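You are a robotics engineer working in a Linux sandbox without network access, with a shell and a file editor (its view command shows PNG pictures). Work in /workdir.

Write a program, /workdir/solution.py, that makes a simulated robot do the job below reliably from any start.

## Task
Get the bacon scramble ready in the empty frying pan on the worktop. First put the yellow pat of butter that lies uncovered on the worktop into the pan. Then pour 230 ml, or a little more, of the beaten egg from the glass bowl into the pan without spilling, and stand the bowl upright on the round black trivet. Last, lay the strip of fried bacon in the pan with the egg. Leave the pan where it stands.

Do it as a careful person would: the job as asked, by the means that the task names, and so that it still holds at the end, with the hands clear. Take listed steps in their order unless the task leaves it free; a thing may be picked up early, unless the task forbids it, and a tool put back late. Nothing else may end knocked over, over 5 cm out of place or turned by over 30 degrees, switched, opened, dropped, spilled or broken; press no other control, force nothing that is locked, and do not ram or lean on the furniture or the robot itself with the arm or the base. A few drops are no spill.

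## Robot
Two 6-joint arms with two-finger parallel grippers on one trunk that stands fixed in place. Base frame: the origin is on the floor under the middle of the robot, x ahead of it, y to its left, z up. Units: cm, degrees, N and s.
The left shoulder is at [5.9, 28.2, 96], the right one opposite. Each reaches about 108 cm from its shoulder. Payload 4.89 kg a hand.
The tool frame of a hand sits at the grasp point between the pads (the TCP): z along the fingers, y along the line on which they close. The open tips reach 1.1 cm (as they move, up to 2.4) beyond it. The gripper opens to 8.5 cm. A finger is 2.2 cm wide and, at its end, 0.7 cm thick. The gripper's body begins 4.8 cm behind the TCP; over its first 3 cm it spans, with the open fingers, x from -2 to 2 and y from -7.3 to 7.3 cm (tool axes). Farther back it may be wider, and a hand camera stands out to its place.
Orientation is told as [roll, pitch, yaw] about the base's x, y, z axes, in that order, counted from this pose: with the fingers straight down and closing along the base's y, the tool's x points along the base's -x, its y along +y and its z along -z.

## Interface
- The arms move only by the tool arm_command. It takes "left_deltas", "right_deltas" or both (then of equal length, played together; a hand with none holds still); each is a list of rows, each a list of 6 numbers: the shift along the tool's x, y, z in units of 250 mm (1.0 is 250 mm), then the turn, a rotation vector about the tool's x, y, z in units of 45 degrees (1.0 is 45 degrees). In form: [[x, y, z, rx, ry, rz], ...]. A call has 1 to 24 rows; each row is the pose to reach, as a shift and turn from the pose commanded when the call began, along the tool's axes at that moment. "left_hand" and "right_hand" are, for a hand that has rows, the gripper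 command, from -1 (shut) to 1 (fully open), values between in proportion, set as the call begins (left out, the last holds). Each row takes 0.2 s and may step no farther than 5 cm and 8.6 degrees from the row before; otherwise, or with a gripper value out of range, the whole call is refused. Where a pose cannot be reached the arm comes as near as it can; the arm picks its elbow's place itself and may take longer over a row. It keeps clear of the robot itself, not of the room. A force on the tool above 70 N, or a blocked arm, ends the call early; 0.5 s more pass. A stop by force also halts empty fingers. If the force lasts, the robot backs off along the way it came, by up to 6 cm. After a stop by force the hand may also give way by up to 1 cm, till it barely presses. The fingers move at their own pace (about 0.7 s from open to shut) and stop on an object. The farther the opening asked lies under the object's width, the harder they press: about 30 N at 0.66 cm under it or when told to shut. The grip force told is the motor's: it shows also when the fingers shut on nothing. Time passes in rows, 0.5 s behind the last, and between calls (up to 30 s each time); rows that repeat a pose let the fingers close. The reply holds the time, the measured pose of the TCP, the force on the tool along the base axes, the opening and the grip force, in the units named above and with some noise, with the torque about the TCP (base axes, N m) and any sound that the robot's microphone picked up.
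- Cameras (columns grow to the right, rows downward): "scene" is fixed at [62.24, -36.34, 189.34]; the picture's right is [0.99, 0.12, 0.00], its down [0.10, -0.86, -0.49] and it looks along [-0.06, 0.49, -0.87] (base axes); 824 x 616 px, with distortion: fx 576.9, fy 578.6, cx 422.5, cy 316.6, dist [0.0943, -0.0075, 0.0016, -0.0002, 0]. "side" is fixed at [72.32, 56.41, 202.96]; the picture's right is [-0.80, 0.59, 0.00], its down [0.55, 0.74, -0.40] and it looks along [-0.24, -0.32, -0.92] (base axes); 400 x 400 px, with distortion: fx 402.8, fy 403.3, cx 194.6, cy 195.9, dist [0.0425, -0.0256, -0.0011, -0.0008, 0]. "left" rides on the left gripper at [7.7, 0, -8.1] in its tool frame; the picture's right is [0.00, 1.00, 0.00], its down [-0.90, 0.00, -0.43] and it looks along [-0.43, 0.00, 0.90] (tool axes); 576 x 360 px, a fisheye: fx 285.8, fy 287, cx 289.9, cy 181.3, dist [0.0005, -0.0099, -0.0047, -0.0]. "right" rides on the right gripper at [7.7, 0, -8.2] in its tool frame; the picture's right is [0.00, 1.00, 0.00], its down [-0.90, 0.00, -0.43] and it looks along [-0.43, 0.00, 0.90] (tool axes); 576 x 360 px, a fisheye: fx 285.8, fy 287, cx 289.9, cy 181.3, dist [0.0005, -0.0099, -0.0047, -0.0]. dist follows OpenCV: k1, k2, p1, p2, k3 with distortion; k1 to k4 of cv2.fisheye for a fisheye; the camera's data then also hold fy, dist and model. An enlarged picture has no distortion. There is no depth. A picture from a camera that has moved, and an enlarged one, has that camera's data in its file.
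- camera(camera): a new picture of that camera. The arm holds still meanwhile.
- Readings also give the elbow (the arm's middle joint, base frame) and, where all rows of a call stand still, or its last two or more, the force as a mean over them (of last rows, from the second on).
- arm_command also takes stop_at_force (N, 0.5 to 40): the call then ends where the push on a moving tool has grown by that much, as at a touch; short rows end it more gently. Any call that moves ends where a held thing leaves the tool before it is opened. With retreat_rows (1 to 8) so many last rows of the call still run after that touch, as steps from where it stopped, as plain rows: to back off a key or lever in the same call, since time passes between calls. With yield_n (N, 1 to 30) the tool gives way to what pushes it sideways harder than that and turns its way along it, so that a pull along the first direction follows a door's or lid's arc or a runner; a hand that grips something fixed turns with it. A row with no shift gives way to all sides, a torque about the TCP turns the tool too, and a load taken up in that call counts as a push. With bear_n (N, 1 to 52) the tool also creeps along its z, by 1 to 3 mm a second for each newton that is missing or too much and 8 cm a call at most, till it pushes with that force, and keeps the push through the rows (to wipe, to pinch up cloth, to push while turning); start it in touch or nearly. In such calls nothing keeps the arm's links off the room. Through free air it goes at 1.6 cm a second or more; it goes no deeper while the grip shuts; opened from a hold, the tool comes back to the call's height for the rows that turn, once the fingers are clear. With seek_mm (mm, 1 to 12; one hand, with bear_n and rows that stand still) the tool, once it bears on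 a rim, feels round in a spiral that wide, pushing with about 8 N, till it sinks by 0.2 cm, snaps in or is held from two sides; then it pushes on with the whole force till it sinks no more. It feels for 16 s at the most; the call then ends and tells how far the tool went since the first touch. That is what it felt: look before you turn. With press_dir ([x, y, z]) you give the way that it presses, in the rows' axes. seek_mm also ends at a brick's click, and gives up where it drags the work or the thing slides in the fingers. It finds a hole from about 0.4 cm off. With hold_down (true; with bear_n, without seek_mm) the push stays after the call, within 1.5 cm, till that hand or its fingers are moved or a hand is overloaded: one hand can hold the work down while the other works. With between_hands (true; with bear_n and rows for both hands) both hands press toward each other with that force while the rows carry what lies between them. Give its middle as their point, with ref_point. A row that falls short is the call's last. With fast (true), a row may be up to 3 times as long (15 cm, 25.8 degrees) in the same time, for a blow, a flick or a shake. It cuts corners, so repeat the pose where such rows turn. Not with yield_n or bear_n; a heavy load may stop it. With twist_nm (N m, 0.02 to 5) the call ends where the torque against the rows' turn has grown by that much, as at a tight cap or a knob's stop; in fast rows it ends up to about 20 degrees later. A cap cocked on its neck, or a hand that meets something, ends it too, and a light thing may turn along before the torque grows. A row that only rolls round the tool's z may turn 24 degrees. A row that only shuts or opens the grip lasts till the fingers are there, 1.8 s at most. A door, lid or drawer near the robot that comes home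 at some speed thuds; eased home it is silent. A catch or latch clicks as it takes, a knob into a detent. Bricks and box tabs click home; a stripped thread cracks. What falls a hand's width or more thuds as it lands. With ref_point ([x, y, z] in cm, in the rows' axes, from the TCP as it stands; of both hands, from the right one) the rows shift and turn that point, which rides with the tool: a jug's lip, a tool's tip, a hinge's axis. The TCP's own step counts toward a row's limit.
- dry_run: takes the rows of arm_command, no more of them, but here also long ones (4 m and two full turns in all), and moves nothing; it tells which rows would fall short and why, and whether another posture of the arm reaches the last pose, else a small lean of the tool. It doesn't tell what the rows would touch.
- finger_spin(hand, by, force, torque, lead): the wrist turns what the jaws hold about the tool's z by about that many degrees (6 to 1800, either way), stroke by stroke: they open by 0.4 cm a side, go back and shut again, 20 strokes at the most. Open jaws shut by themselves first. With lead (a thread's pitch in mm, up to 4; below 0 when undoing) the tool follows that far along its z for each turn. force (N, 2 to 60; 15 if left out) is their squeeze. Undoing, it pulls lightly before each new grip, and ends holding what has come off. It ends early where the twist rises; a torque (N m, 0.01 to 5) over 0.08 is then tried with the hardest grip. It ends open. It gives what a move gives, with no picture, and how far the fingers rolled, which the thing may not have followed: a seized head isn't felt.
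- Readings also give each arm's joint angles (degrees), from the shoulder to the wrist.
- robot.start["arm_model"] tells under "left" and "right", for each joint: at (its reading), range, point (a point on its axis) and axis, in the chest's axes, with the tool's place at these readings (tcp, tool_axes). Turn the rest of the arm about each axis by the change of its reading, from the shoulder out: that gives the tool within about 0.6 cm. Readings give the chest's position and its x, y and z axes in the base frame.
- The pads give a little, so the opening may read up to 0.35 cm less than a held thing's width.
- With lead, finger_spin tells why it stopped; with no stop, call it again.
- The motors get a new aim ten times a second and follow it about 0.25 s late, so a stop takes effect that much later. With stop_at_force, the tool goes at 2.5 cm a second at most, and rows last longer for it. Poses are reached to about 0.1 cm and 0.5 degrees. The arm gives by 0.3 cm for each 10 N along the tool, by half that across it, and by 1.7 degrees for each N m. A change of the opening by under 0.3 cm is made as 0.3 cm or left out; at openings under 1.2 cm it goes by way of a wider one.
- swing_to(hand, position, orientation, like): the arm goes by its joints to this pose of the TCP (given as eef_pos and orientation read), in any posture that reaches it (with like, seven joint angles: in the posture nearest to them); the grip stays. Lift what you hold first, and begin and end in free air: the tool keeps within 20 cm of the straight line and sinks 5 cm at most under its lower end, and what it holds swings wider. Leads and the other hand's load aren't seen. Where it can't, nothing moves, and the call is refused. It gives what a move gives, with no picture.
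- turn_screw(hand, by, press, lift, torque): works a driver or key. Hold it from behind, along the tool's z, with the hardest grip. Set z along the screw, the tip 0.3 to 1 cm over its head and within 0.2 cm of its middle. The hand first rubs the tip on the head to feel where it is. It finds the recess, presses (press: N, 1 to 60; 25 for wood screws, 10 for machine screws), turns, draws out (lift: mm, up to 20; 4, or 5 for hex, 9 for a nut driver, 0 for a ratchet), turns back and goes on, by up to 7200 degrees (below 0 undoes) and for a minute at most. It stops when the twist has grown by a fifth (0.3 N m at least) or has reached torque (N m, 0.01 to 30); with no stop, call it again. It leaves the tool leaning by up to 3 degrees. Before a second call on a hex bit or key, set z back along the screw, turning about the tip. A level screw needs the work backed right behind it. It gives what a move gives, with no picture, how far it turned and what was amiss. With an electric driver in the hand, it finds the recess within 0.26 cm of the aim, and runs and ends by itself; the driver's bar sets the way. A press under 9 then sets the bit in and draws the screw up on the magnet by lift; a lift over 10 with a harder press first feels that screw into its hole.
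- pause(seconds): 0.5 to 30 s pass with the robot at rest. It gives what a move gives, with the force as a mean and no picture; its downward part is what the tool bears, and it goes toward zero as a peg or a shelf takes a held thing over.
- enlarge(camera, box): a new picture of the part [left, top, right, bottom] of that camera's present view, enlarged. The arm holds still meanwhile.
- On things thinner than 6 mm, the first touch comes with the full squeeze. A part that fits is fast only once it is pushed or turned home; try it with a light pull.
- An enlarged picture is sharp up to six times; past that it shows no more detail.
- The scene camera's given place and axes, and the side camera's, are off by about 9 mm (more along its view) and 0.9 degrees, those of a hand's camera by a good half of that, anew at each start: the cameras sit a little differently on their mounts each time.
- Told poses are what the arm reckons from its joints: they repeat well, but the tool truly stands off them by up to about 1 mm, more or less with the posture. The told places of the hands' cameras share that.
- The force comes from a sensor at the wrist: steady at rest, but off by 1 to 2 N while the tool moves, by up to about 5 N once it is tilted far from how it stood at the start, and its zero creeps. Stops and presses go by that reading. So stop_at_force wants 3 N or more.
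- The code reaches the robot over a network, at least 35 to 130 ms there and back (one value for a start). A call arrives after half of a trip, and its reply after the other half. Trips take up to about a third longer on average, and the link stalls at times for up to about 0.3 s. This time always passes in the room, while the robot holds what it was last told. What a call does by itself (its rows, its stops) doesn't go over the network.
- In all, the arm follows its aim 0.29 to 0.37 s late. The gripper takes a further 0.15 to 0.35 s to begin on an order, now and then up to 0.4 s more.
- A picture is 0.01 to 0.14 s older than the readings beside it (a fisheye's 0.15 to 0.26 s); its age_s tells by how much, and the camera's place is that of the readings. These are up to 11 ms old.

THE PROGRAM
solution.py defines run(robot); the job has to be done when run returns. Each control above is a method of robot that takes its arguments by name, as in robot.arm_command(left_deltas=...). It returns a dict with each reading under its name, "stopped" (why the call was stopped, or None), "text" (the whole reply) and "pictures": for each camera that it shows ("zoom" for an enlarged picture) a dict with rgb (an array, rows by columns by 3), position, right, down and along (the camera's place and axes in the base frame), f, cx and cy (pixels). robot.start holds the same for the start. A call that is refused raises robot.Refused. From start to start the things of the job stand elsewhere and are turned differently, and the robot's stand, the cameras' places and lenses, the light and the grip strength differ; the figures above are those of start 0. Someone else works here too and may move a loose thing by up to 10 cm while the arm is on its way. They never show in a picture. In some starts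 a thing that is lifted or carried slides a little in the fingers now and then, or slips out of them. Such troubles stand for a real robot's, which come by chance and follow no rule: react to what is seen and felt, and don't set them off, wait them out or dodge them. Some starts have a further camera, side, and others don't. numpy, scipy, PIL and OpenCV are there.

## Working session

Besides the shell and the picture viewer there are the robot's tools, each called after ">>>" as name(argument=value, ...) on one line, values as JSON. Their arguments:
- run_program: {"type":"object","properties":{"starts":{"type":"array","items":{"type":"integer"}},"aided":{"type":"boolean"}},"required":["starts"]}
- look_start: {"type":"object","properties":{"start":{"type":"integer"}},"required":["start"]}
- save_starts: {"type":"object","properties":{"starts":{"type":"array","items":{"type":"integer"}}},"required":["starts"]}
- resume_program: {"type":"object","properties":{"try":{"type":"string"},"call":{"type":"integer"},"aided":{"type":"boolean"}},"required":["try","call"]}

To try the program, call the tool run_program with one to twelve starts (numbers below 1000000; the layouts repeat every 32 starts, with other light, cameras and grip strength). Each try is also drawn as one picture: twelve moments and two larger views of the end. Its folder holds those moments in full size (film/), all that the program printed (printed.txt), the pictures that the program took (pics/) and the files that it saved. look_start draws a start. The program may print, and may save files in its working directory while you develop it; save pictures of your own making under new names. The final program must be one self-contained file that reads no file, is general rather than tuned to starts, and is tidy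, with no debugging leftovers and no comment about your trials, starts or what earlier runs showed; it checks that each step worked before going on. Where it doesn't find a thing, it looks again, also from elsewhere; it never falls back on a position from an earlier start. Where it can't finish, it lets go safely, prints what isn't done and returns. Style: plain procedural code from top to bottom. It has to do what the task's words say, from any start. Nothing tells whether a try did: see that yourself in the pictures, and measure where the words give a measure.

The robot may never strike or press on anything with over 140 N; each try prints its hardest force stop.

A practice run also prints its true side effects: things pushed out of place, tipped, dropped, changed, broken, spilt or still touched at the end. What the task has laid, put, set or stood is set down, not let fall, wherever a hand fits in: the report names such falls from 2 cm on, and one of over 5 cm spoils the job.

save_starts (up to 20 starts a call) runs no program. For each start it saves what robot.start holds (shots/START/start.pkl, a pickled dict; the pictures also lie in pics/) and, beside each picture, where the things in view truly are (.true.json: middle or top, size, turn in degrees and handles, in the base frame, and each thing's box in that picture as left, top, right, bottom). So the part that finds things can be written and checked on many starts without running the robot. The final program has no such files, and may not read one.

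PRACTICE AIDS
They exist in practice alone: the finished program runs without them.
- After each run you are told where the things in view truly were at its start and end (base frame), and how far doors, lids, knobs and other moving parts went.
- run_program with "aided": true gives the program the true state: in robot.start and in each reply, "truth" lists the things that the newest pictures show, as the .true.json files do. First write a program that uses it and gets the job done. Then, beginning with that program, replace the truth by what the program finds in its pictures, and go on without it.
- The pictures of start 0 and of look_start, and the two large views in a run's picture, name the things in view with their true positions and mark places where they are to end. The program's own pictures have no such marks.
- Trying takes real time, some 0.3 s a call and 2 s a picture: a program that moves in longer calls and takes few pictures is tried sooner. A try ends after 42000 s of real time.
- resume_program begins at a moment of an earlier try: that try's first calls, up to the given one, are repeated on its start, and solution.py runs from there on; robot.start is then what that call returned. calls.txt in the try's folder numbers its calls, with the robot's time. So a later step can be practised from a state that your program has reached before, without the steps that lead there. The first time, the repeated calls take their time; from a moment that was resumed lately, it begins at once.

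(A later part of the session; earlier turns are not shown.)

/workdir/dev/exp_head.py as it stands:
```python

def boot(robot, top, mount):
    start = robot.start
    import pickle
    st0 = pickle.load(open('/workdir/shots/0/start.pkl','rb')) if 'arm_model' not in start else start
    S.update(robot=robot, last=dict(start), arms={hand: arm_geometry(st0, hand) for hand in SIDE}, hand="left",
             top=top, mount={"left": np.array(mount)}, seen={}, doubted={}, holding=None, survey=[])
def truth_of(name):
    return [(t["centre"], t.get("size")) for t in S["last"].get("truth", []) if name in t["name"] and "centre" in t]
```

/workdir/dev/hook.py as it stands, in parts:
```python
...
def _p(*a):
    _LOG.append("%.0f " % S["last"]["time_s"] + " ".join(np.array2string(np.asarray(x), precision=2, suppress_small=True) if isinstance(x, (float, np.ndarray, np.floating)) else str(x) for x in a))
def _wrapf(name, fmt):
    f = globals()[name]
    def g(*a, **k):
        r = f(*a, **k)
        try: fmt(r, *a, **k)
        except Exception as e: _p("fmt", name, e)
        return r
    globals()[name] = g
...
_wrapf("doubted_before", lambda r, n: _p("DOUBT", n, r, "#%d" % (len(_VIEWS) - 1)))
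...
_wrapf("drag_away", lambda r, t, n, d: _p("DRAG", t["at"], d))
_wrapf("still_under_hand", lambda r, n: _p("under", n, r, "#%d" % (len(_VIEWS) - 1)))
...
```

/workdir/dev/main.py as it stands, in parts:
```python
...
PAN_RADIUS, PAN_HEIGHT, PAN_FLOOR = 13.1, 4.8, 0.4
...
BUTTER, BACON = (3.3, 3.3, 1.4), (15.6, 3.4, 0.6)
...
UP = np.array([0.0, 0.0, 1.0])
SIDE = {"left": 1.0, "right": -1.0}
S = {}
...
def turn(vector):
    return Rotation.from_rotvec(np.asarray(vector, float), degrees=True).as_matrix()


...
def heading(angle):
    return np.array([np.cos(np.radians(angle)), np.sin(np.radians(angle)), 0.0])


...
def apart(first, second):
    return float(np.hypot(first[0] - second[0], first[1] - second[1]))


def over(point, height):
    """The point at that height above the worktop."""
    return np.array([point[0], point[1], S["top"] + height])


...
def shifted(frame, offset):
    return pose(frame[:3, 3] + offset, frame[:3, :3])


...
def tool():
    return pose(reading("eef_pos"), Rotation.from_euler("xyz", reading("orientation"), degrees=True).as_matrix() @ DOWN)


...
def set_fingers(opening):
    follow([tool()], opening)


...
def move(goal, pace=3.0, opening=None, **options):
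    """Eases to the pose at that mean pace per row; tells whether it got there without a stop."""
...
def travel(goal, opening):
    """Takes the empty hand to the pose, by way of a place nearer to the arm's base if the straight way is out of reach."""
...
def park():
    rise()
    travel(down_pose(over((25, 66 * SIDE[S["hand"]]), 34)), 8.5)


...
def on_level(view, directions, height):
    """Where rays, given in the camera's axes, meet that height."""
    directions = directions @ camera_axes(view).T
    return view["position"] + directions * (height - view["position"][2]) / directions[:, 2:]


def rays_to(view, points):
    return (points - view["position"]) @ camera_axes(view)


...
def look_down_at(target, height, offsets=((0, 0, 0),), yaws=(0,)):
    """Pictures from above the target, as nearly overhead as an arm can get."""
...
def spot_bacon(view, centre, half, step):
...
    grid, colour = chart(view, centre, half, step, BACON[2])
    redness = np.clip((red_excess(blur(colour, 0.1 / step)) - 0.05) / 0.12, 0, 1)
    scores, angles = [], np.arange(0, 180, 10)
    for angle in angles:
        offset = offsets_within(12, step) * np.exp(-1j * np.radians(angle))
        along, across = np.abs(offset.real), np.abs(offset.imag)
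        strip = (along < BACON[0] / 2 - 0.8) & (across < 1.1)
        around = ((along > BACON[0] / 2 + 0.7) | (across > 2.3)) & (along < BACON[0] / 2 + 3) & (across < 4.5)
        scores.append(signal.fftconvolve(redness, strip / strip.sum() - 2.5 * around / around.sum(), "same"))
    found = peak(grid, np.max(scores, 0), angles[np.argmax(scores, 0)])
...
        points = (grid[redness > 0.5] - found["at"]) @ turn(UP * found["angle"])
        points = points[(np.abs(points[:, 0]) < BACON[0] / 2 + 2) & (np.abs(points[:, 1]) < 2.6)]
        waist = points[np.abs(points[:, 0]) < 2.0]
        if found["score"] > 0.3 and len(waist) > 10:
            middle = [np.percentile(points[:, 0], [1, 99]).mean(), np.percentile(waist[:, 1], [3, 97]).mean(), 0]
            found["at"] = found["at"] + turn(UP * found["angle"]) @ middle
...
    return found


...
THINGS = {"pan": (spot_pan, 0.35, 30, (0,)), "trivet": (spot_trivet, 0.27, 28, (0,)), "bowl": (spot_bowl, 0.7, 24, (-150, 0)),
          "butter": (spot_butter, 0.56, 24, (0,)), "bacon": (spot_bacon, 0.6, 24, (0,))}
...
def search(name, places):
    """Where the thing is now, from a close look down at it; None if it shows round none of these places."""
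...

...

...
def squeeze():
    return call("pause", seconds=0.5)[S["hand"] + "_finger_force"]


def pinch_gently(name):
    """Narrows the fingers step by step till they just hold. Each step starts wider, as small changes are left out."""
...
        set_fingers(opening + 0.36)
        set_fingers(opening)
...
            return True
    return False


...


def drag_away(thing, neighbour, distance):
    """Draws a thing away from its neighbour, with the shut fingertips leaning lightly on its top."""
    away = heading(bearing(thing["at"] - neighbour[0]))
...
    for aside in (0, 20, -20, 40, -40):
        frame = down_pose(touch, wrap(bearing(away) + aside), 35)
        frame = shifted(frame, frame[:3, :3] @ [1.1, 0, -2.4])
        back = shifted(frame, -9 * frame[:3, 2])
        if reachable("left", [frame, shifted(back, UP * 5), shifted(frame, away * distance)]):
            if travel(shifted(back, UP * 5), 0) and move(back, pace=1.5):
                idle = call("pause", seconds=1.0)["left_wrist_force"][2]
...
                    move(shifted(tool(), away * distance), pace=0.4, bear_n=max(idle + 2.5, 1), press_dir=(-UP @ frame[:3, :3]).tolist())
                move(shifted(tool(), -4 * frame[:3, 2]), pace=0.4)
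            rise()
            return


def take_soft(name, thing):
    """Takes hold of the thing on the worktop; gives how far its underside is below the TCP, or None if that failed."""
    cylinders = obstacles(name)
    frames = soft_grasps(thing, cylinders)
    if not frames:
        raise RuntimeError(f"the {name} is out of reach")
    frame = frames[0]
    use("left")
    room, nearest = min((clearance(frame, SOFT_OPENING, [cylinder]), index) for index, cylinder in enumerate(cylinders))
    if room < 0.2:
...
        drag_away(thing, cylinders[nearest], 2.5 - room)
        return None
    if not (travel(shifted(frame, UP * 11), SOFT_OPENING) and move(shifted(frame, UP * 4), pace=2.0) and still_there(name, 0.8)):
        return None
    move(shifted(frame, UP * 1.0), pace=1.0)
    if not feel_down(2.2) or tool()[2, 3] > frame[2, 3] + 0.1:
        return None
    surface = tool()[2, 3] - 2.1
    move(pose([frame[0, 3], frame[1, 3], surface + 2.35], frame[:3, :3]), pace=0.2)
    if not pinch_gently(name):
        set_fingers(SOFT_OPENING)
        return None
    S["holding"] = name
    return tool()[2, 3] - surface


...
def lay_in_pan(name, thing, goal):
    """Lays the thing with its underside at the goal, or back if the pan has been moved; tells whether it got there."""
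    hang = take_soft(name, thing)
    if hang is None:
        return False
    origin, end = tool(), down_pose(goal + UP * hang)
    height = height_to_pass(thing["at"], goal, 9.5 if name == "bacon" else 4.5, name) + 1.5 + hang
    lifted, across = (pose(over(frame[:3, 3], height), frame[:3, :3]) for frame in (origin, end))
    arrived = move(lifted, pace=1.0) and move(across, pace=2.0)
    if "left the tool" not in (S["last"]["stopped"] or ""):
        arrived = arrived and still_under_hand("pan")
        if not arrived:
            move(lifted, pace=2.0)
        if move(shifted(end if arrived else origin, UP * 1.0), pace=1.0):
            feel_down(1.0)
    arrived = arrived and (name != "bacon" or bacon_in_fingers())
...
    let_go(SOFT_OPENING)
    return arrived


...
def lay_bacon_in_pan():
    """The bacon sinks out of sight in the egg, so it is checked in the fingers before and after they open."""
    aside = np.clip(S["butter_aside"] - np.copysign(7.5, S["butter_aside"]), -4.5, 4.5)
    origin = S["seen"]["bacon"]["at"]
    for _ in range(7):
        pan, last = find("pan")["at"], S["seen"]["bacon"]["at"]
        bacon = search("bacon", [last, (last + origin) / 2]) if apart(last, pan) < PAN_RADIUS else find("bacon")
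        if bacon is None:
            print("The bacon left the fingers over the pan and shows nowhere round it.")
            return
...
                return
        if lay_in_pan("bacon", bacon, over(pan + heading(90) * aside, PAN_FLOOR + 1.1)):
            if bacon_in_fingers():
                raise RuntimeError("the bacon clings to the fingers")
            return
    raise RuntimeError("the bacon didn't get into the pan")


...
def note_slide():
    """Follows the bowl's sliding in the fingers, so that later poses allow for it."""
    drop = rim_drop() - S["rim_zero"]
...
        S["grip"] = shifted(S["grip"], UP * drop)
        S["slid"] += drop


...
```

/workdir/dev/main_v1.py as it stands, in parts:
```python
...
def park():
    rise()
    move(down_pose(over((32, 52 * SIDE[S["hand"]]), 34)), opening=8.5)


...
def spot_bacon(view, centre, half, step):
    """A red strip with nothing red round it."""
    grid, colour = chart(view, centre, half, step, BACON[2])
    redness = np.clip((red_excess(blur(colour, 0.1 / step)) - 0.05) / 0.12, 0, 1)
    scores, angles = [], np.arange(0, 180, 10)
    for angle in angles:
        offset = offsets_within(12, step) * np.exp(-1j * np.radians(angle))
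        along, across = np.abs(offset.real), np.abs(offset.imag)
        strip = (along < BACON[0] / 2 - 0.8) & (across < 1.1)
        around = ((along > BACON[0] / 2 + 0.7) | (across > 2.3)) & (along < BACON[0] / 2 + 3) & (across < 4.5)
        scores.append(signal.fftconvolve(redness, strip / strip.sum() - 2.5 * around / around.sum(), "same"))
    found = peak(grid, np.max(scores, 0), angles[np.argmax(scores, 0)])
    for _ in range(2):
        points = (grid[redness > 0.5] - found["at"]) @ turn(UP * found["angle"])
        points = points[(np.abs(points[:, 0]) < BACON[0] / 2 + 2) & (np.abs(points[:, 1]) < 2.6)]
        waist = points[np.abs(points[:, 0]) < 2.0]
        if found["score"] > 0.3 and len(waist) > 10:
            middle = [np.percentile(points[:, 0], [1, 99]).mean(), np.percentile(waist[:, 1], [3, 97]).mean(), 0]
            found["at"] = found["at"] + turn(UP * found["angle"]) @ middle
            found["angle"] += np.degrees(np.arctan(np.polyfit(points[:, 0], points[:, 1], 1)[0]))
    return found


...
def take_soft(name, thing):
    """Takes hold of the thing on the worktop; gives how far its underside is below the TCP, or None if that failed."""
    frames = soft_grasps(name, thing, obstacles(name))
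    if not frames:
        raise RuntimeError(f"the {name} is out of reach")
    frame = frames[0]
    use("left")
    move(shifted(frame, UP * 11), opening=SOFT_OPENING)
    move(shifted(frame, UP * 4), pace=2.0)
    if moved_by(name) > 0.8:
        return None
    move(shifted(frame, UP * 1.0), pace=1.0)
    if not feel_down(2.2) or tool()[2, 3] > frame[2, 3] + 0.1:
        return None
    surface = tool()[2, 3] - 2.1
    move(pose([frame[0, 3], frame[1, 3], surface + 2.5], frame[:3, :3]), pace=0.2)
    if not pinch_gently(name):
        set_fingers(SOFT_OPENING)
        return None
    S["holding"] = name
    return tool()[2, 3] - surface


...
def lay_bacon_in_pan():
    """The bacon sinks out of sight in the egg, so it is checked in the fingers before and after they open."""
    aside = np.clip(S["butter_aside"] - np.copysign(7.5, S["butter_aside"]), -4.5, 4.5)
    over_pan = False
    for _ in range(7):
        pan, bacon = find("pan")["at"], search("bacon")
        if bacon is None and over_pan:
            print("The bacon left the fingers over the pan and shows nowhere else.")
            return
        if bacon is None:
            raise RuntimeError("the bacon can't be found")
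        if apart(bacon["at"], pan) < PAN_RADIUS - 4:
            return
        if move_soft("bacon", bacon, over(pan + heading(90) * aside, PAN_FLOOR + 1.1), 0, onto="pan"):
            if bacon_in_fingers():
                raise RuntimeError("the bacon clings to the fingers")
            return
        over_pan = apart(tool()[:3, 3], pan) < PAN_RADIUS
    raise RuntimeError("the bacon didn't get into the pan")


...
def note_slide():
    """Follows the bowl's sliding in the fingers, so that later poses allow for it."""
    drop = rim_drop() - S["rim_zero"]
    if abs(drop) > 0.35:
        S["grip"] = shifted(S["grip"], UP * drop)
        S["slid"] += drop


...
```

```bash
cd /workdir; cat > /tmp/ed.py <<'E'
p='/workdir/dev/main.py'; s=open(p).read()
def rep(a,b,n=1):
    global s
    assert s.count(a)==n,(s.count(a),a)
    s=s.replace(a,b)
def between(a,b,new):
    global s
    i=s.index(a); j=s.index(b,i)
    s=s[:i]+new+s[j:]
rep('''    """A red strip with nothing red round it."""''','''    """A red strip with nothing red round it; the angle is that of its waist."""''')
rep('''    for _ in range(2):
        points = (grid[redness > 0.5] - found["at"]) @ turn(UP * found["angle"])''','''    for span in (BACON[0], BACON[0], 2.0):
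        points = (grid[redness > 0.5] - found["at"]) @ turn(UP * found["angle"])''')
rep('''            found["angle"] += np.degrees(np.arctan(np.polyfit(points[:, 0], points[:, 1], 1)[0]))''',
'''            found["angle"] += np.degrees(np.arctan(np.polyfit(*points[np.abs(points[:, 0]) < span, :2].T, 1)[0]))''')
rep('''# The openings between which each is felt for, the step, and the squeeze (N) that holds it unharmed.
SOFT = {"butter": (3.42, 2.9, 0.03, 1.9), "bacon": (3.4, 2.0, 0.05, 2.7)}
SOFT_OPENING = 4.7''','''SOFT_WIDTHS = {"butter": (3.42, 2.9), "bacon": (3.2, 2.3)}  # the openings between which each is felt for
SOFT_OPENING, SOFT_SQUEEZE = 4.7, 1.9''')
between('    widest, narrowest, step, force = SOFT[name]','def drag_away','''    for opening in np.arange(*SOFT_WIDTHS[name], -0.03):
        set_fingers(opening + 0.36)
        set_fingers(opening)
        if squeeze() > SOFT_SQUEEZE - 1.0 and np.mean([squeeze() for _ in range(3)]) > SOFT_SQUEEZE:
            return True
    return False


def note_height(name, thing):
    """Corrects the place of a thing that may lie on top of another, by the parallax of two views."""
    views = look_down_at(thing["at"], 26, [heading(thing["angle"]) * step for step in (-5, 5)])
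    spotted = [THINGS[name][0](view, thing["at"], 16, 0.125) for view in views]
    if views and min(found["score"] for found in spotted) > THINGS[name][1] / 2:
        first, second = (np.concatenate([on_level(view, rays_to(view, found["at"][None]), S["top"] + height)
                                         for height in np.arange(0, 10, 0.1)]) for view, found in zip(views, spotted))
        place = (first + second)[np.argmin(np.linalg.norm(first - second, axis=1))] / 2
        if place[2] > thing["at"][2] + 1.0:
            thing["at"] = place


''')
rep('''    touch = thing["at"] + away * np.clip(neighbour[1] + 0.8 - apart(thing["at"], neighbour[0]), 0.2, 1.1)''',
'''    raised = thing["at"][2] > S["top"] + 1.5
    touch = thing["at"] + away * (0 if raised else np.clip(neighbour[1] + 0.8 - apart(thing["at"], neighbour[0]), 0.2, 1.1))''')
rep('''                touched = not move(shifted(frame, UP * 0.5), pace=0.3, stop_at_force=3)
                touched = touched or not move(shifted(frame, -UP * 0.4), pace=0.04, stop_at_force=3)
                if touched:''','''                touched = not move(shifted(frame, UP * 0.8), pace=0.3, stop_at_force=3)
                if touched or not move(shifted(frame, -UP * 0.8), pace=0.04, stop_at_force=3):''')
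rep('''        drag_away(thing, cylinders[nearest], 2.5 - room)''','''        note_height(name, thing)
        drag_away(thing, cylinders[nearest], 2.5 - room)''')
rep('surface + 2.5]','surface + 2.35]')
rep('''    thing["at"] = over(tool()[:3, 3], thing["at"][2] - S["top"])''','''    thing["at"] = over(tool()[:3, 3], 1.0)''')
rep('''        if apart(bacon["at"], pan) < PAN_RADIUS - 4:
            return
''','''        if apart(bacon["at"], pan) < PAN_RADIUS - 2:
            note_height("bacon", bacon)
            if bacon["at"][2] < pan[2] - 1.0:
                return
''')
rep('over((32, 52 * SIDE[S["hand"]]), 34)','over((25, 66 * SIDE[S["hand"]]), 34)')
rep('if abs(drop) > 0.35:','if abs(drop) > 0.4:')
open(p,'w').write(s)
h=open('/workdir/dev/hook.py').read()
h=h.replace('_wrapf("drag_away"','_wrapf("note_height", lambda r, n, t: _p("DRAG height", t["at"]))\n_wrapf("drag_away"')
open('/workdir/dev/hook.py','w').write(h)
E
python /tmp/ed.py
awk '$2>456 && $2<468' runs/015_start9/calls.txt | tr '\n' ';'; head -1 runs/015_start9/trace.txt
cat > /tmp/e.py <<'E'
def run(robot):
    boot(robot, TOP, MOUNT)
    S["seen"].update(pan={"at":over((50.3,45),4.8)}, bacon={"at":over((49,37),0.6),"angle":0}, trivet={"at":over((44.4,-31.7),1.8)}, bowl={"at":over((44.4,-31.7),3)})
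    S["butter_aside"]=5.3
    lay_bacon_in_pan(); park()
E
python - <<'E'
import re
l=open('/workdir/runs/015_start9/trace.txt').readline(); m=re.search(r'\[(.*)\] (\S+)',l)
e=open('/tmp/e.py').read().replace('TOP',m[2]).replace('MOUNT',str([float(x) for x in m[1].split()]))
open('/workdir/solution.py','w').write(open('/workdir/dev/main.py').read()+open('/workdir/dev/exp_head.py').read()+e+open('/workdir/dev/hook.py').read())
E
python -c "import solution"
```

```text
276 458.5 s arm_command;277 459.6 s arm_command;278 461.9 s arm_command;279 463.0 s arm_command;280 464.9 s arm_command;281 466.0 s pause;282 466.1 s camera;283 467.6 s arm_command;29 calib left [ 0.35  0.4   0.02 -0.24  0.4  -0.9 ] 90.95
```

>>> resume_program(try="015_start9", call=279)

```text
start 9: the program ran to its end; ended at 683 s after 142 calls; force stops 0; side effects: none; picture: runs/020_start9/film.png
truly, at the start (base frame, cm): pat of butter middle [53.0, 5.0, 91.7]; pan top [50.3, 44.9, 91.4], turned 60.0 degrees; glass mixing bowl middle [71.0, 17.2, 94.8], turned -86.0 degrees; frying pan middle [55.1, 53.2, 95.2], turned 60.0 degrees; trivet top [44.4, -31.7, 92.8], turned -79.0 degrees; strip of fried bacon middle [42.7, 5.5, 91.3], turned 113.0 degrees; trivet middle [44.4, -31.7, 91.9], turned -79.0 degrees
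truly, at the end (base frame, cm): pat of butter middle [50.3, 50.0, 92.1]; pan top [50.3, 44.9, 91.4], turned 60.0 degrees; glass mixing bowl middle [44.5, -31.9, 96.6], turned -85.0 degrees; frying pan middle [55.1, 53.2, 95.2], turned 60.0 degrees; trivet top [44.4, -31.7, 92.8], turned -79.0 degrees; strip of fried bacon middle [50.3, 42.9, 91.7], turned -173.0 degrees; trivet middle [44.4, -31.7, 91.9], turned -79.0 degrees; dish cloth middle [51.0, -65.4, 91.1], its own corners [[38.9, -55.8, 91.1], [41.0, -76.2, 91.1], [61.7, -74.2, 91.5], [59.6, -53.9, 91.1]], 100% lying open; slice of thick bread middle [75.1, -33.2, 93.7]; bread board middle [75.0, -27.0, 91.8], turned -90.0 degrees; slice of thick bread middle [74.5, -21.0, 93.8]
truly, parts that move: toaster browning dial turns from 0 (shut) to 250 (open) degrees: 100 at the start, 100 to 100 on the way, 100 at the end; top drawer slides from 0 (shut) to 630 (open) mm: 0 at the start, 0 to 0 on the way, 0 at the end; toaster cancel button slides from 0 (shut) to 2 (open) mm: -0 at the start, -0 to -0 on the way, -0 at the end; toaster lever slides from 0 (shut) to 76 (open) mm: -0 at the start, -0 to -0 on the way, -0 at the end; egg carton lid turns from 0 (shut) to 150 (open) degrees: -0 at the start, -0 to -0 on the way, -0 at the end; range oven dial turns from 0 (shut) to 260 (open) degrees: 0 at the start, 0 to 0 on the way, 0 at the end; second drawer slides from 0 (shut) to 630 (open) mm: 0 at the start, 0 to 0 on the way, 0 at the end; left base cupboard door turns from 0 (shut) to 108 (open) degrees: 0 at the start, 0 to 0 on the way, 0 at the end
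```

```bash
cd /workdir; cat $(ls -d runs/02*_start9 | tail -1)/trace.txt | cut -c1-110
```

```text
466 find pan [50.17 45.  ] s 0.55 a 0 err  #0
471 find bacon [48.71 32.7 ] s 0.93 a 163 err  #2
477 DRAG height [48.38 33.02 96.25]
506 STOP None None [47.12 24.2  97.38] off 1.43 w 0.
511 DRAG [48.38 33.02 96.25] 8.35
517 find pan [50.17 45.  ] s 0.54 a 0 err  #5
520 find bacon [48.23 32.23] s 0.9 a 170 err  #6
526 DRAG height [48.29 32.32 96.25]
555 STOP None None [47.08 24.3  97.47] off 1.35 w 0.
559 DRAG [48.29 32.32 96.25] 7.64
566 find pan [50.17 45.  ] s 0.65 a 0 err  #9
571 find bacon [48.34 24.23] s 0.97 a 167 err  #11
576 there bacon True #12
580 feel True 93.15 1.3
663 pinch bacon True 2.89 2.1
668 under pan True #13
672 feel False 94.83 0.9
673 in fingers True #14
680 in fingers False #15
```

```bash
cd /workdir; cat dev/main.py dev/hook.py > solution.py; cp dev/main.py dev/main_v2.py
```

```text
(no output)
```

>>> run_program(starts=[16,18,19,20,21,22,23,25,26,27,28,30])

```text
start 16: the program ran to its end; ended at 329 s after 230 calls; force stops 0; side effects: none; picture: runs/021_start16/film.png
truly, at the start (base frame, cm): pat of butter middle [58.0, -5.0, 91.7]; pan top [71.5, 35.8, 91.4], turned 93.0 degrees; glass mixing bowl middle [78.0, 5.0, 94.8], turned -90.0 degrees; frying pan middle [71.1, 45.3, 95.2], turned 93.0 degrees; trivet top [51.1, -19.4, 92.8], turned -8.0 degrees; strip of fried bacon middle [46.5, 8.9, 91.3], turned 64.0 degrees; trivet middle [51.1, -19.4, 91.9], turned -8.0 degrees
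truly, at the end (base frame, cm): pat of butter middle [71.6, 39.3, 93.2]; pan top [71.5, 35.8, 91.4], turned 93.0 degrees; glass mixing bowl middle [78.0, 5.0, 94.8], turned -90.0 degrees; frying pan middle [71.1, 45.3, 95.2], turned 93.0 degrees; trivet top [51.1, -19.4, 92.8], turned -8.0 degrees; strip of fried bacon middle [46.5, 8.9, 91.3], turned 64.0 degrees
truly, parts that move: toaster browning dial turns from 0 (shut) to 250 (open) degrees: 100 at the start, 100 to 100 on the way, 100 at the end; top drawer slides from 0 (shut) to 630 (open) mm: 0 at the start, 0 to 0 on the way, 0 at the end; toaster cancel button slides from 0 (shut) to 2 (open) mm: -0 at the start, -0 to -0 on the way, -0 at the end; toaster lever slides from 0 (shut) to 76 (open) mm: -0 at the start, -0 to -0 on the way, -0 at the end; egg carton lid turns from 0 (shut) to 150 (open) degrees: -0 at the start, -0 to -0 on the way, -0 at the end; dial turns from 0 (shut) to 355 (open) degrees: 0 at the start, 0 to 0 on the way, 0 at the end; worktop light switch rocker turns from -7 (shut) to 7 (open) degrees: 7 at the start, 7 to 7 on the way, 7 at the end; range oven dial turns from 0 (shut) to 260 (open) degrees: 0 at the start, 0 to 0 on the way, 0 at the end
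Stopped, as the butter can't be found. Not done: put the butter in the pan; pour the egg; stand the bowl on the trivet; lay the bacon in the pan

start 18: the program ran to its end; ended at 375 s after 247 calls; force stops 0; side effects: none; picture: runs/021_start18/film.png
truly, at the start (base frame, cm): pat of butter middle [53.0, 5.0, 91.7]; pan top [63.0, 40.0, 91.4], turned 90.0 degrees; glass mixing bowl middle [73.0, 15.0, 94.8], turned -90.0 degrees; frying pan middle [63.0, 49.5, 95.2], turned 90.0 degrees; trivet top [46.1, -30.1, 92.8], turned -28.0 degrees; strip of fried bacon middle [41.5, 15.0, 91.3], turned -95.0 degrees; trivet middle [46.1, -30.1, 91.9], turned -28.0 degrees; whisk middle [75.0, 0.1, 93.0], turned 159.0 degrees; slice of thick bread middle [74.5, -21.0, 93.8]; bread board middle [75.0, -27.0, 91.8], turned -90.0 degrees
truly, at the end (base frame, cm): pat of butter middle [63.0, 45.0, 92.1]; pan top [63.0, 40.0, 91.4], turned 90.0 degrees; glass mixing bowl middle [46.1, -30.1, 96.6], turned -90.0 degrees; frying pan middle [63.0, 49.5, 95.2], turned 90.0 degrees; trivet top [46.1, -30.1, 92.8], turned -28.0 degrees; strip of fried bacon middle [41.5, 15.0, 91.3], turned -95.0 degrees; trivet middle [46.1, -30.1, 91.9], turned -28.0 degrees; slice of thick bread middle [75.1, -33.2, 93.7]; slice of thick bread middle [74.5, -21.0, 93.8]; bread board middle [75.0, -27.0, 91.8], turned -90.0 degrees; dish cloth middle [51.0, -65.4, 91.1], its own corners [[38.9, -55.8, 91.1], [41.0, -76.2, 91.1], [61.7, -74.2, 91.5], [59.6, -53.9, 91.1]], 100% lying open; dinner plate middle [77.5, -57.5, 92.2], turned -90.0 degrees; whisk middle [75.0, 0.1, 93.0], turned 159.0 degrees
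truly, parts that move: toaster browning dial turns from 0 (shut) to 250 (open) degrees: 100 at the start, 100 to 100 on the way, 100 at the end; top drawer slides from 0 (shut) to 630 (open) mm: 0 at the start, 0 to 0 on the way, 0 at the end; toaster cancel button slides from 0 (shut) to 2 (open) mm: -0 at the start, -0 to -0 on the way, -0 at the end; toaster lever slides from 0 (shut) to 76 (open) mm: -0 at the start, -0 to -0 on the way, -0 at the end; egg carton lid turns from 0 (shut) to 150 (open) degrees: -0 at the start, -0 to -0 on the way, -0 at the end; second drawer slides from 0 (shut) to 630 (open) mm: 0 at the start, 0 to 0 on the way, 0 at the end; range oven dial turns from 0 (shut) to 260 (open) degrees: 0 at the start, 0 to 0 on the way, 0 at the end
Done: put the butter in the pan
Egg poured: 255 ml
Done: pour the egg
Stopped, as the egg's level in the bowl can't be measured. Not done: stand the bowl on the trivet; lay the bacon in the pan

start 19: the program ran to its end; ended at 515 s after 312 calls; force stops 0; side effects: none; picture: runs/021_start19/film.png
truly, at the start (base frame, cm): pat of butter middle [53.0, -5.0, 91.7]; pan top [63.3, 35.1, 91.4], turned 85.0 degrees; glass mixing bowl middle [67.6, 8.0, 94.8], turned 170.0 degrees; frying pan middle [64.2, 44.6, 95.2], turned 85.0 degrees; trivet top [46.3, -43.4, 92.8], turned -21.0 degrees; strip of fried bacon middle [48.0, 9.5, 91.3], turned -161.0 degrees
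truly, at the end (base frame, cm): pat of butter middle [63.2, 38.7, 93.1]; pan top [63.3, 35.1, 91.4], turned 85.0 degrees; glass mixing bowl middle [47.6, -43.5, 96.6], turned 172.0 degrees; frying pan middle [64.2, 44.6, 95.2], turned 85.0 degrees; trivet top [46.3, -43.4, 92.8], turned -21.0 degrees; strip of fried bacon middle [63.3, 31.2, 91.7], turned -174.0 degrees; dish cloth middle [51.0, -75.4, 91.1], its own corners [[38.9, -65.8, 91.1], [41.0, -86.2, 91.1], [61.7, -84.2, 91.5], [59.6, -63.9, 91.1]], 100% lying open; range oven dial middle [42.2, 73.5, 85.3], turned to 0.0 degrees (shut 0.0, open 260.0); trivet middle [46.3, -43.4, 91.9], turned -21.0 degrees
truly, parts that move: toaster browning dial turns from 0 (shut) to 250 (open) degrees: 100 at the start, 100 to 100 on the way, 100 at the end; toaster cancel button slides from 0 (shut) to 2 (open) mm: -0 at the start, -0 to -0 on the way, -0 at the end; top drawer slides from 0 (shut) to 630 (open) mm: 0 at the start, 0 to 0 on the way, 0 at the end; toaster lever slides from 0 (shut) to 76 (open) mm: -0 at the start, -0 to -0 on the way, -0 at the end; egg carton lid turns from 0 (shut) to 150 (open) degrees: -0 at the start, -0 to -0 on the way, -0 at the end; range oven dial turns from 0 (shut) to 260 (open) degrees: 0 at the start, 0 to 0 on the way, 0 at the end
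Done: put the butter in the pan
Egg poured: 247 ml
Done: pour the egg
Done: stand the bowl on the trivet
Done: lay the bacon in the pan

start 20: the program ran to its end; ended at 453 s after 290 calls; force stops 0; side effects: none; picture: runs/021_start20/film.png
truly, at the start (base frame, cm): pat of butter middle [53.0, 5.0, 91.7]; pan top [63.0, 40.0, 91.4], turned 90.0 degrees; glass mixing bowl middle [85.7, 26.2, 94.8], turned -91.0 degrees; frying pan middle [63.0, 49.5, 95.2], turned 90.0 degrees; trivet top [49.0, -13.2, 92.8], turned -76.0 degrees; strip of fried bacon middle [43.4, 5.8, 91.3], turned -46.0 degrees; trivet middle [49.0, -13.2, 91.9], turned -76.0 degrees
truly, at the end (base frame, cm): pat of butter middle [63.2, 44.9, 92.1]; pan top [63.0, 40.0, 91.4], turned 90.0 degrees; glass mixing bowl middle [49.1, -13.3, 96.6], turned -92.0 degrees; frying pan middle [63.0, 49.5, 95.2], turned 90.0 degrees; trivet top [49.0, -13.2, 92.8], turned -76.0 degrees; strip of fried bacon middle [63.1, 37.5, 91.7], turned 7.0 degrees; dish cloth middle [51.0, -65.4, 91.1], its own corners [[38.9, -55.8, 91.1], [41.0, -76.2, 91.1], [61.7, -74.2, 91.5], [59.6, -53.9, 91.1]], 100% lying open
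truly, parts that move: toaster browning dial turns from 0 (shut) to 250 (open) degrees: 100 at the start, 100 to 100 on the way, 100 at the end; top drawer slides from 0 (shut) to 630 (open) mm: 0 at the start, 0 to 0 on the way, 0 at the end; toaster cancel button slides from 0 (shut) to 2 (open) mm: -0 at the start, -0 to -0 on the way, -0 at the end; toaster lever slides from 0 (shut) to 76 (open) mm: -0 at the start, -0 to -0 on the way, -0 at the end; egg carton lid turns from 0 (shut) to 150 (open) degrees: -0 at the start, -0 to -0 on the way, -0 at the end; second drawer slides from 0 (shut) to 630 (open) mm: 0 at the start, 0 to 0 on the way, 0 at the end; range oven dial turns from 0 (shut) to 260 (open) degrees: 0 at the start, 0 to 0 on the way, 0 at the end; left base cupboard door turns from 0 (shut) to 108 (open) degrees: 0 at the start, 0 to 0 on the way, 0 at the end
Done: put the butter in the pan
Egg poured: 249 ml
Done: pour the egg
Done: stand the bowl on the trivet
Done: lay the bacon in the pan

start 21: the program ran to its end; ended at 454 s after 291 calls; force stops 0; side effects: none; picture: runs/021_start21/film.png
truly, at the start (base frame, cm): pat of butter middle [53.0, -5.0, 91.7]; pan top [63.0, 30.0, 91.4], turned 90.0 degrees; glass mixing bowl middle [73.0, 5.0, 94.8], turned -90.0 degrees; frying pan middle [63.0, 39.5, 95.2], turned 90.0 degrees; trivet top [44.4, -21.9, 92.8], turned 10.0 degrees; strip of fried bacon middle [54.3, 1.4, 91.3], turned -174.0 degrees; trivet middle [44.4, -21.9, 91.9], turned 10.0 degrees
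truly, at the end (base frame, cm): pat of butter middle [63.2, 36.7, 93.0]; pan top [63.0, 30.0, 91.4], turned 90.0 degrees; glass mixing bowl middle [44.4, -22.1, 96.6], turned -92.0 degrees; frying pan middle [63.0, 39.5, 95.2], turned 90.0 degrees; trivet top [44.4, -21.9, 92.8], turned 10.0 degrees; strip of fried bacon middle [63.0, 29.4, 91.7], turned -175.0 degrees; dish cloth middle [51.0, -75.4, 91.1], its own corners [[38.9, -65.8, 91.1], [41.0, -86.2, 91.1], [61.7, -84.2, 91.5], [59.6, -63.9, 91.1]], 100% lying open; range oven dial middle [42.2, 73.5, 85.3], turned to 0.0 degrees (shut 0.0, open 260.0)
truly, parts that move: toaster browning dial turns from 0 (shut) to 250 (open) degrees: 100 at the start, 100 to 100 on the way, 100 at the end; top drawer slides from 0 (shut) to 630 (open) mm: 0 at the start, 0 to 0 on the way, 0 at the end; toaster lever slides from 0 (shut) to 76 (open) mm: -0 at the start, -0 to -0 on the way, -0 at the end; egg carton lid turns from 0 (shut) to 150 (open) degrees: -0 at the start, -0 to -0 on the way, -0 at the end; toaster cancel button slides from 0 (shut) to 2 (open) mm: -0 at the start, -0 to -0 on the way, -0 at the end; second drawer slides from 0 (shut) to 630 (open) mm: 0 at the start, 0 to 0 on the way, 0 at the end; range oven dial turns from 0 (shut) to 260 (open) degrees: 0 at the start, 0 to 0 on the way, 0 at the end
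Done: put the butter in the pan
Egg poured: 255 ml
Done: pour the egg
Done: stand the bowl on the trivet
Done: lay the bacon in the pan

start 22: the program ran to its end; ended at 523 s after 304 calls; force stops 0; side effects: none; picture: runs/021_start22/film.png
truly, at the start (base frame, cm): pat of butter middle [58.0, 0.0, 91.7]; pan top [68.0, 35.0, 91.4], turned 90.0 degrees; glass mixing bowl middle [78.0, 10.0, 94.8], turned -90.0 degrees; frying pan middle [68.0, 44.5, 95.2], turned 90.0 degrees; trivet top [52.1, -40.5, 92.8], turned 104.0 degrees; strip of fried bacon middle [49.5, 11.3, 91.3], turned -100.0 degrees
truly, at the end (base frame, cm): pat of butter middle [68.0, 38.6, 93.1]; pan top [68.0, 35.0, 91.4], turned 90.0 degrees; glass mixing bowl middle [52.2, -40.7, 96.6], turned -90.0 degrees; frying pan middle [68.0, 44.5, 95.2], turned 90.0 degrees; trivet top [52.1, -40.5, 92.8], turned 104.0 degrees; strip of fried bacon middle [68.0, 30.9, 91.7], turned -175.0 degrees
truly, parts that move: toaster browning dial turns from 0 (shut) to 250 (open) degrees: 100 at the start, 100 to 100 on the way, 100 at the end; top drawer slides from 0 (shut) to 630 (open) mm: 0 at the start, 0 to 0 on the way, 0 at the end; egg carton lid turns from 0 (shut) to 150 (open) degrees: -0 at the start, -0 to -0 on the way, -0 at the end; toaster cancel button slides from 0 (shut) to 2 (open) mm: -0 at the start, -0 to -0 on the way, -0 at the end; toaster lever slides from 0 (shut) to 76 (open) mm: -0 at the start, -0 to -0 on the way, -0 at the end; range oven dial turns from 0 (shut) to 260 (open) degrees: 0 at the start, 0 to 0 on the way, 0 at the end
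Done: put the butter in the pan
Egg poured: 244 ml
Done: pour the egg
Done: stand the bowl on the trivet
Done: lay the bacon in the pan

start 23: the program ran to its end; ended at 485 s after 291 calls; force stops 0; side effects: none; picture: runs/021_start23/film.png
truly, at the start (base frame, cm): pat of butter middle [58.0, 0.0, 91.7]; pan top [68.6, 38.5, 91.4], turned 83.0 degrees; glass mixing bowl middle [78.0, 10.0, 94.8], turned -90.0 degrees; frying pan middle [69.8, 48.0, 95.2], turned 83.0 degrees; trivet top [56.2, -24.9, 92.8], turned -11.0 degrees; strip of fried bacon middle [59.4, 10.6, 91.3], turned 13.0 degrees; trivet middle [56.2, -24.9, 91.9], turned -11.0 degrees
truly, at the end (base frame, cm): pat of butter middle [68.6, 42.1, 93.1]; pan top [68.6, 38.5, 91.4], turned 83.0 degrees; glass mixing bowl middle [56.2, -25.2, 96.6], turned -95.0 degrees; frying pan middle [69.8, 48.0, 95.2], turned 83.0 degrees; trivet top [56.2, -24.9, 92.8], turned -11.0 degrees; strip of fried bacon middle [68.5, 34.5, 91.7], turned 6.0 degrees
truly, parts that move: toaster browning dial turns from 0 (shut) to 250 (open) degrees: 100 at the start, 100 to 100 on the way, 100 at the end; top drawer slides from 0 (shut) to 630 (open) mm: 0 at the start, 0 to 0 on the way, 0 at the end; egg carton lid turns from 0 (shut) to 150 (open) degrees: -0 at the start, -0 to -0 on the way, -0 at the end; toaster cancel button slides from 0 (shut) to 2 (open) mm: -0 at the start, -0 to -0 on the way, -0 at the end; toaster lever slides from 0 (shut) to 76 (open) mm: -0 at the start, -0 to -0 on the way, -0 at the end; second drawer slides from 0 (shut) to 630 (open) mm: 0 at the start, 0 to 0 on the way, 0 at the end; range oven dial turns from 0 (shut) to 260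 (open) degrees: 0 at the start, 0 to 0 on the way, 0 at the end
Done: put the butter in the pan
Egg poured: 250 ml
Done: pour the egg
Done: stand the bowl on the trivet
Done: lay the bacon in the pan

start 25: the program ran to its end; ended at 540 s after 306 calls; force stops 0; side effects: none; picture: runs/021_start25/film.png
truly, at the start (base frame, cm): pat of butter middle [53.0, -5.0, 91.7]; pan top [63.0, 30.0, 91.4], turned 90.0 degrees; glass mixing bowl middle [73.2, 7.0, 94.8], turned 90.0 degrees; frying pan middle [63.0, 39.6, 95.2], turned 90.0 degrees; trivet top [47.2, -40.4, 92.8], turned -71.0 degrees; strip of fried bacon middle [40.1, -9.4, 91.3], turned 79.0 degrees; trivet middle [47.2, -40.4, 91.9], turned -71.0 degrees; whisk middle [75.0, -9.9, 93.0], turned 159.0 degrees; slice of thick bread middle [74.5, -31.0, 93.8]
truly, at the end (base frame, cm): pat of butter middle [63.2, 36.9, 93.1]; pan top [63.0, 30.0, 91.4], turned 90.0 degrees; glass mixing bowl middle [47.2, -40.6, 96.6], turned 87.0 degrees; frying pan middle [63.0, 39.6, 95.2], turned 90.0 degrees; trivet top [47.2, -40.4, 92.8], turned -71.0 degrees; strip of fried bacon middle [62.8, 29.6, 91.7], turned 5.0 degrees; dish cloth middle [51.0, -75.3, 91.1], its own corners [[38.9, -65.8, 91.1], [41.0, -86.2, 91.1], [61.7, -84.2, 91.5], [59.6, -63.9, 91.1]], 100% lying open; range oven dial middle [42.2, 73.5, 85.3], turned to 0.0 degrees (shut 0.0, open 260.0)
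truly, parts that move: toaster browning dial turns from 0 (shut) to 250 (open) degrees: 100 at the start, 100 to 100 on the way, 100 at the end; toaster cancel button slides from 0 (shut) to 2 (open) mm: -0 at the start, -0 to -0 on the way, -0 at the end; top drawer slides from 0 (shut) to 630 (open) mm: 0 at the start, 0 to 0 on the way, 0 at the end; toaster lever slides from 0 (shut) to 76 (open) mm: -0 at the start, -0 to -0 on the way, -0 at the end; egg carton lid turns from 0 (shut) to 150 (open) degrees: -0 at the start, -0 to -0 on the way, -0 at the end; range oven dial turns from 0 (shut) to 260 (open) degrees: 0 at the start, 0 to 0 on the way, 0 at the end
Done: put the butter in the pan
Egg poured: 258 ml
Done: pour the egg
Done: stand the bowl on the trivet
Done: lay the bacon in the pan

start 26: the program ran to its end; ended at 455 s after 278 calls; force stops 0; side effects: none; picture: runs/021_start26/film.png
truly, at the start (base frame, cm): pat of butter middle [58.0, 5.0, 91.7]; pan top [68.0, 40.0, 91.4], turned 90.0 degrees; glass mixing bowl middle [72.3, 17.4, 94.8], turned 94.0 degrees; frying pan middle [68.0, 49.5, 95.2], turned 90.0 degrees; trivet top [49.2, -14.1, 92.8], turned 91.0 degrees; strip of fried bacon middle [48.9, 7.8, 91.3], turned 78.0 degrees; trivet middle [49.2, -14.1, 91.9], turned 91.0 degrees
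truly, at the end (base frame, cm): pat of butter middle [68.0, 44.1, 93.1]; pan top [68.0, 40.0, 91.4], turned 90.0 degrees; glass mixing bowl middle [49.2, -14.3, 96.6], turned 74.0 degrees; frying pan middle [68.0, 49.5, 95.2], turned 90.0 degrees; trivet top [49.2, -14.1, 92.8], turned 91.0 degrees; strip of fried bacon middle [67.8, 36.4, 91.7], turned 5.0 degrees
truly, parts that move: toaster browning dial turns from 0 (shut) to 250 (open) degrees: 100 at the start, 100 to 100 on the way, 100 at the end; top drawer slides from 0 (shut) to 630 (open) mm: 0 at the start, 0 to 0 on the way, 0 at the end; toaster cancel button slides from 0 (shut) to 2 (open) mm: -0 at the start, -0 to -0 on the way, -0 at the end; egg carton lid turns from 0 (shut) to 150 (open) degrees: -0 at the start, -0 to -0 on the way, -0 at the end; toaster lever slides from 0 (shut) to 76 (open) mm: -0 at the start, -0 to -0 on the way, -0 at the end; second drawer slides from 0 (shut) to 630 (open) mm: 0 at the start, 0 to 0 on the way, 0 at the end; range oven dial turns from 0 (shut) to 260 (open) degrees: 0 at the start, 0 to 0 on the way, 0 at the end; left base cupboard door turns from 0 (shut) to 108 (open) degrees: 0 at the start, 0 to 0 on the way, 0 at the end
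Done: put the butter in the pan
Egg poured: 255 ml
Done: pour the egg
Done: stand the bowl on the trivet
Done: lay the bacon in the pan

start 27: the program ran to its end; ended at 611 s after 355 calls; force stops 0; side effects: none; picture: runs/021_start27/film.png
truly, at the start (base frame, cm): pat of butter middle [58.0, 0.0, 91.7]; pan top [72.0, 42.3, 91.4], turned 178.0 degrees; glass mixing bowl middle [78.0, 10.0, 94.8], turned -90.0 degrees; frying pan middle [62.5, 42.6, 95.2], turned 178.0 degrees; trivet top [52.6, -33.9, 92.8], turned 125.0 degrees; strip of fried bacon middle [50.8, 15.3, 91.3], turned 92.0 degrees
truly, at the end (base frame, cm): pat of butter middle [72.0, 47.4, 92.1]; pan top [72.0, 42.3, 91.4], turned 178.0 degrees; glass mixing bowl middle [52.6, -34.2, 96.6], turned -96.0 degrees; frying pan middle [62.5, 42.6, 95.2], turned 178.0 degrees; trivet top [52.6, -33.9, 92.8], turned 125.0 degrees; strip of fried bacon middle [72.0, 39.9, 91.7], turned 6.0 degrees
truly, parts that move: toaster browning dial turns from 0 (shut) to 250 (open) degrees: 100 at the start, 100 to 100 on the way, 100 at the end; top drawer slides from 0 (shut) to 630 (open) mm: 0 at the start, 0 to 0 on the way, 0 at the end; egg carton lid turns from 0 (shut) to 150 (open) degrees: -0 at the start, -0 to -0 on the way, -0 at the end; toaster cancel button slides from 0 (shut) to 2 (open) mm: -0 at the start, -0 to -0 on the way, -0 at the end; toaster lever slides from 0 (shut) to 76 (open) mm: -0 at the start, -0 to -0 on the way, -0 at the end; range oven dial turns from 0 (shut) to 260 (open) degrees: 0 at the start, 0 to 0 on the way, 0 at the end
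Done: put the butter in the pan
Egg poured: 249 ml
Done: pour the egg
Done: stand the bowl on the trivet
Done: lay the bacon in the pan

start 28: the program ran to its end; ended at 235 s after 139 calls; force stops 0; side effects: egg bowl was dropped, not set down; picture: runs/021_start28/film.png
truly, at the start (base frame, cm): pat of butter middle [53.0, 5.0, 91.7]; pan top [63.0, 40.0, 91.4], turned 90.0 degrees; glass mixing bowl middle [73.0, 15.0, 94.8], turned -90.0 degrees; frying pan middle [63.0, 49.6, 95.2], turned 90.0 degrees; trivet top [51.8, -33.7, 92.8], turned 0.0 degrees; strip of fried bacon middle [51.4, 18.3, 91.3], turned 144.0 degrees; trivet middle [51.8, -33.7, 91.9], turned 0.0 degrees; toaster browning dial middle [81.7, 53.5, 94.8], turned to 100.0 degrees (shut 0.0, open 250.0)
truly, at the end (base frame, cm): pat of butter middle [62.8, 46.0, 92.1]; pan top [63.0, 40.0, 91.4], turned 90.0 degrees; glass mixing bowl middle [63.7, 37.8, 95.2], turned -88.0 degrees; frying pan middle [63.0, 49.6, 95.2], turned 90.0 degrees; trivet top [51.8, -33.7, 92.8], turned 0.0 degrees; strip of fried bacon middle [51.4, 18.3, 91.3], turned 144.0 degrees; dish cloth middle [51.0, -65.3, 91.1], its own corners [[38.9, -55.8, 91.1], [41.0, -76.2, 91.1], [61.7, -74.2, 91.5], [59.6, -53.9, 91.1]], 100% lying open
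truly, parts that move: toaster browning dial turns from 0 (shut) to 250 (open) degrees: 100 at the start, 100 to 100 on the way, 100 at the end; top drawer slides from 0 (shut) to 630 (open) mm: 0 at the start, 0 to 0 on the way, 0 at the end; toaster lever slides from 0 (shut) to 76 (open) mm: -0 at the start, -0 to -0 on the way, -0 at the end; toaster cancel button slides from 0 (shut) to 2 (open) mm: -0 at the start, -0 to -0 on the way, -0 at the end; egg carton lid turns from 0 (shut) to 150 (open) degrees: -0 at the start, -0 to -0 on the way, -0 at the end; second drawer slides from 0 (shut) to 630 (open) mm: 0 at the start, 0 to 0 on the way, 0 at the end; range oven dial turns from 0 (shut) to 260 (open) degrees: 0 at the start, 0 to 0 on the way, 0 at the end
Done: put the butter in the pan
Stopped, as no hand reaches both the bowl and the pan. Not done: pour the egg; stand the bowl on the trivet; lay the bacon in the pan

start 30: the program ran to its end; ended at 518 s after 322 calls; force stops 0; side effects: none; picture: runs/021_start30/film.png
truly, at the start (base frame, cm): pat of butter middle [53.0, 0.0, 91.7]; pan top [66.4, 38.4, 91.4], turned -175.0 degrees; glass mixing bowl middle [73.0, 10.0, 94.8], turned -90.0 degrees; frying pan middle [56.9, 37.7, 95.2], turned -175.0 degrees; trivet top [50.6, -26.9, 92.8], turned 55.0 degrees; strip of fried bacon middle [48.0, 13.8, 91.3], turned -159.0 degrees; trivet middle [50.6, -26.9, 91.9], turned 55.0 degrees; slice of thick bread middle [74.5, -26.0, 93.8]; slice of thick bread middle [75.1, -38.2, 93.7]; bread board middle [75.0, -32.0, 91.8], turned -90.0 degrees
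truly, at the end (base frame, cm): pat of butter middle [66.5, 45.5, 93.2]; pan top [66.4, 38.4, 91.4], turned -176.0 degrees; glass mixing bowl middle [50.5, -27.1, 96.6], turned -96.0 degrees; frying pan middle [56.9, 37.7, 95.2], turned -176.0 degrees; trivet top [50.6, -26.9, 92.8], turned 55.0 degrees; strip of fried bacon middle [66.4, 38.8, 91.7], turned -174.0 degrees; dish cloth middle [51.0, -70.3, 91.1], its own corners [[38.9, -60.8, 91.1], [41.0, -81.2, 91.1], [61.7, -79.2, 91.5], [59.6, -58.9, 91.1]], 100% lying open
truly, parts that move: toaster browning dial turns from 0 (shut) to 250 (open) degrees: 100 at the start, 100 to 100 on the way, 100 at the end; toaster cancel button slides from 0 (shut) to 2 (open) mm: -0 at the start, -0 to -0 on the way, -0 at the end; toaster lever slides from 0 (shut) to 76 (open) mm: -0 at the start, -0 to -0 on the way, -0 at the end; egg carton lid turns from 0 (shut) to 150 (open) degrees: -0 at the start, -0 to -0 on the way, -0 at the end; range oven dial turns from 0 (shut) to 260 (open) degrees: 0 at the start, 0 to 0 on the way, 0 at the end
Done: put the butter in the pan
Egg poured: 255 ml
Done: pour the egg
Done: stand the bowl on the trivet
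Done: lay the bacon in the pan
```

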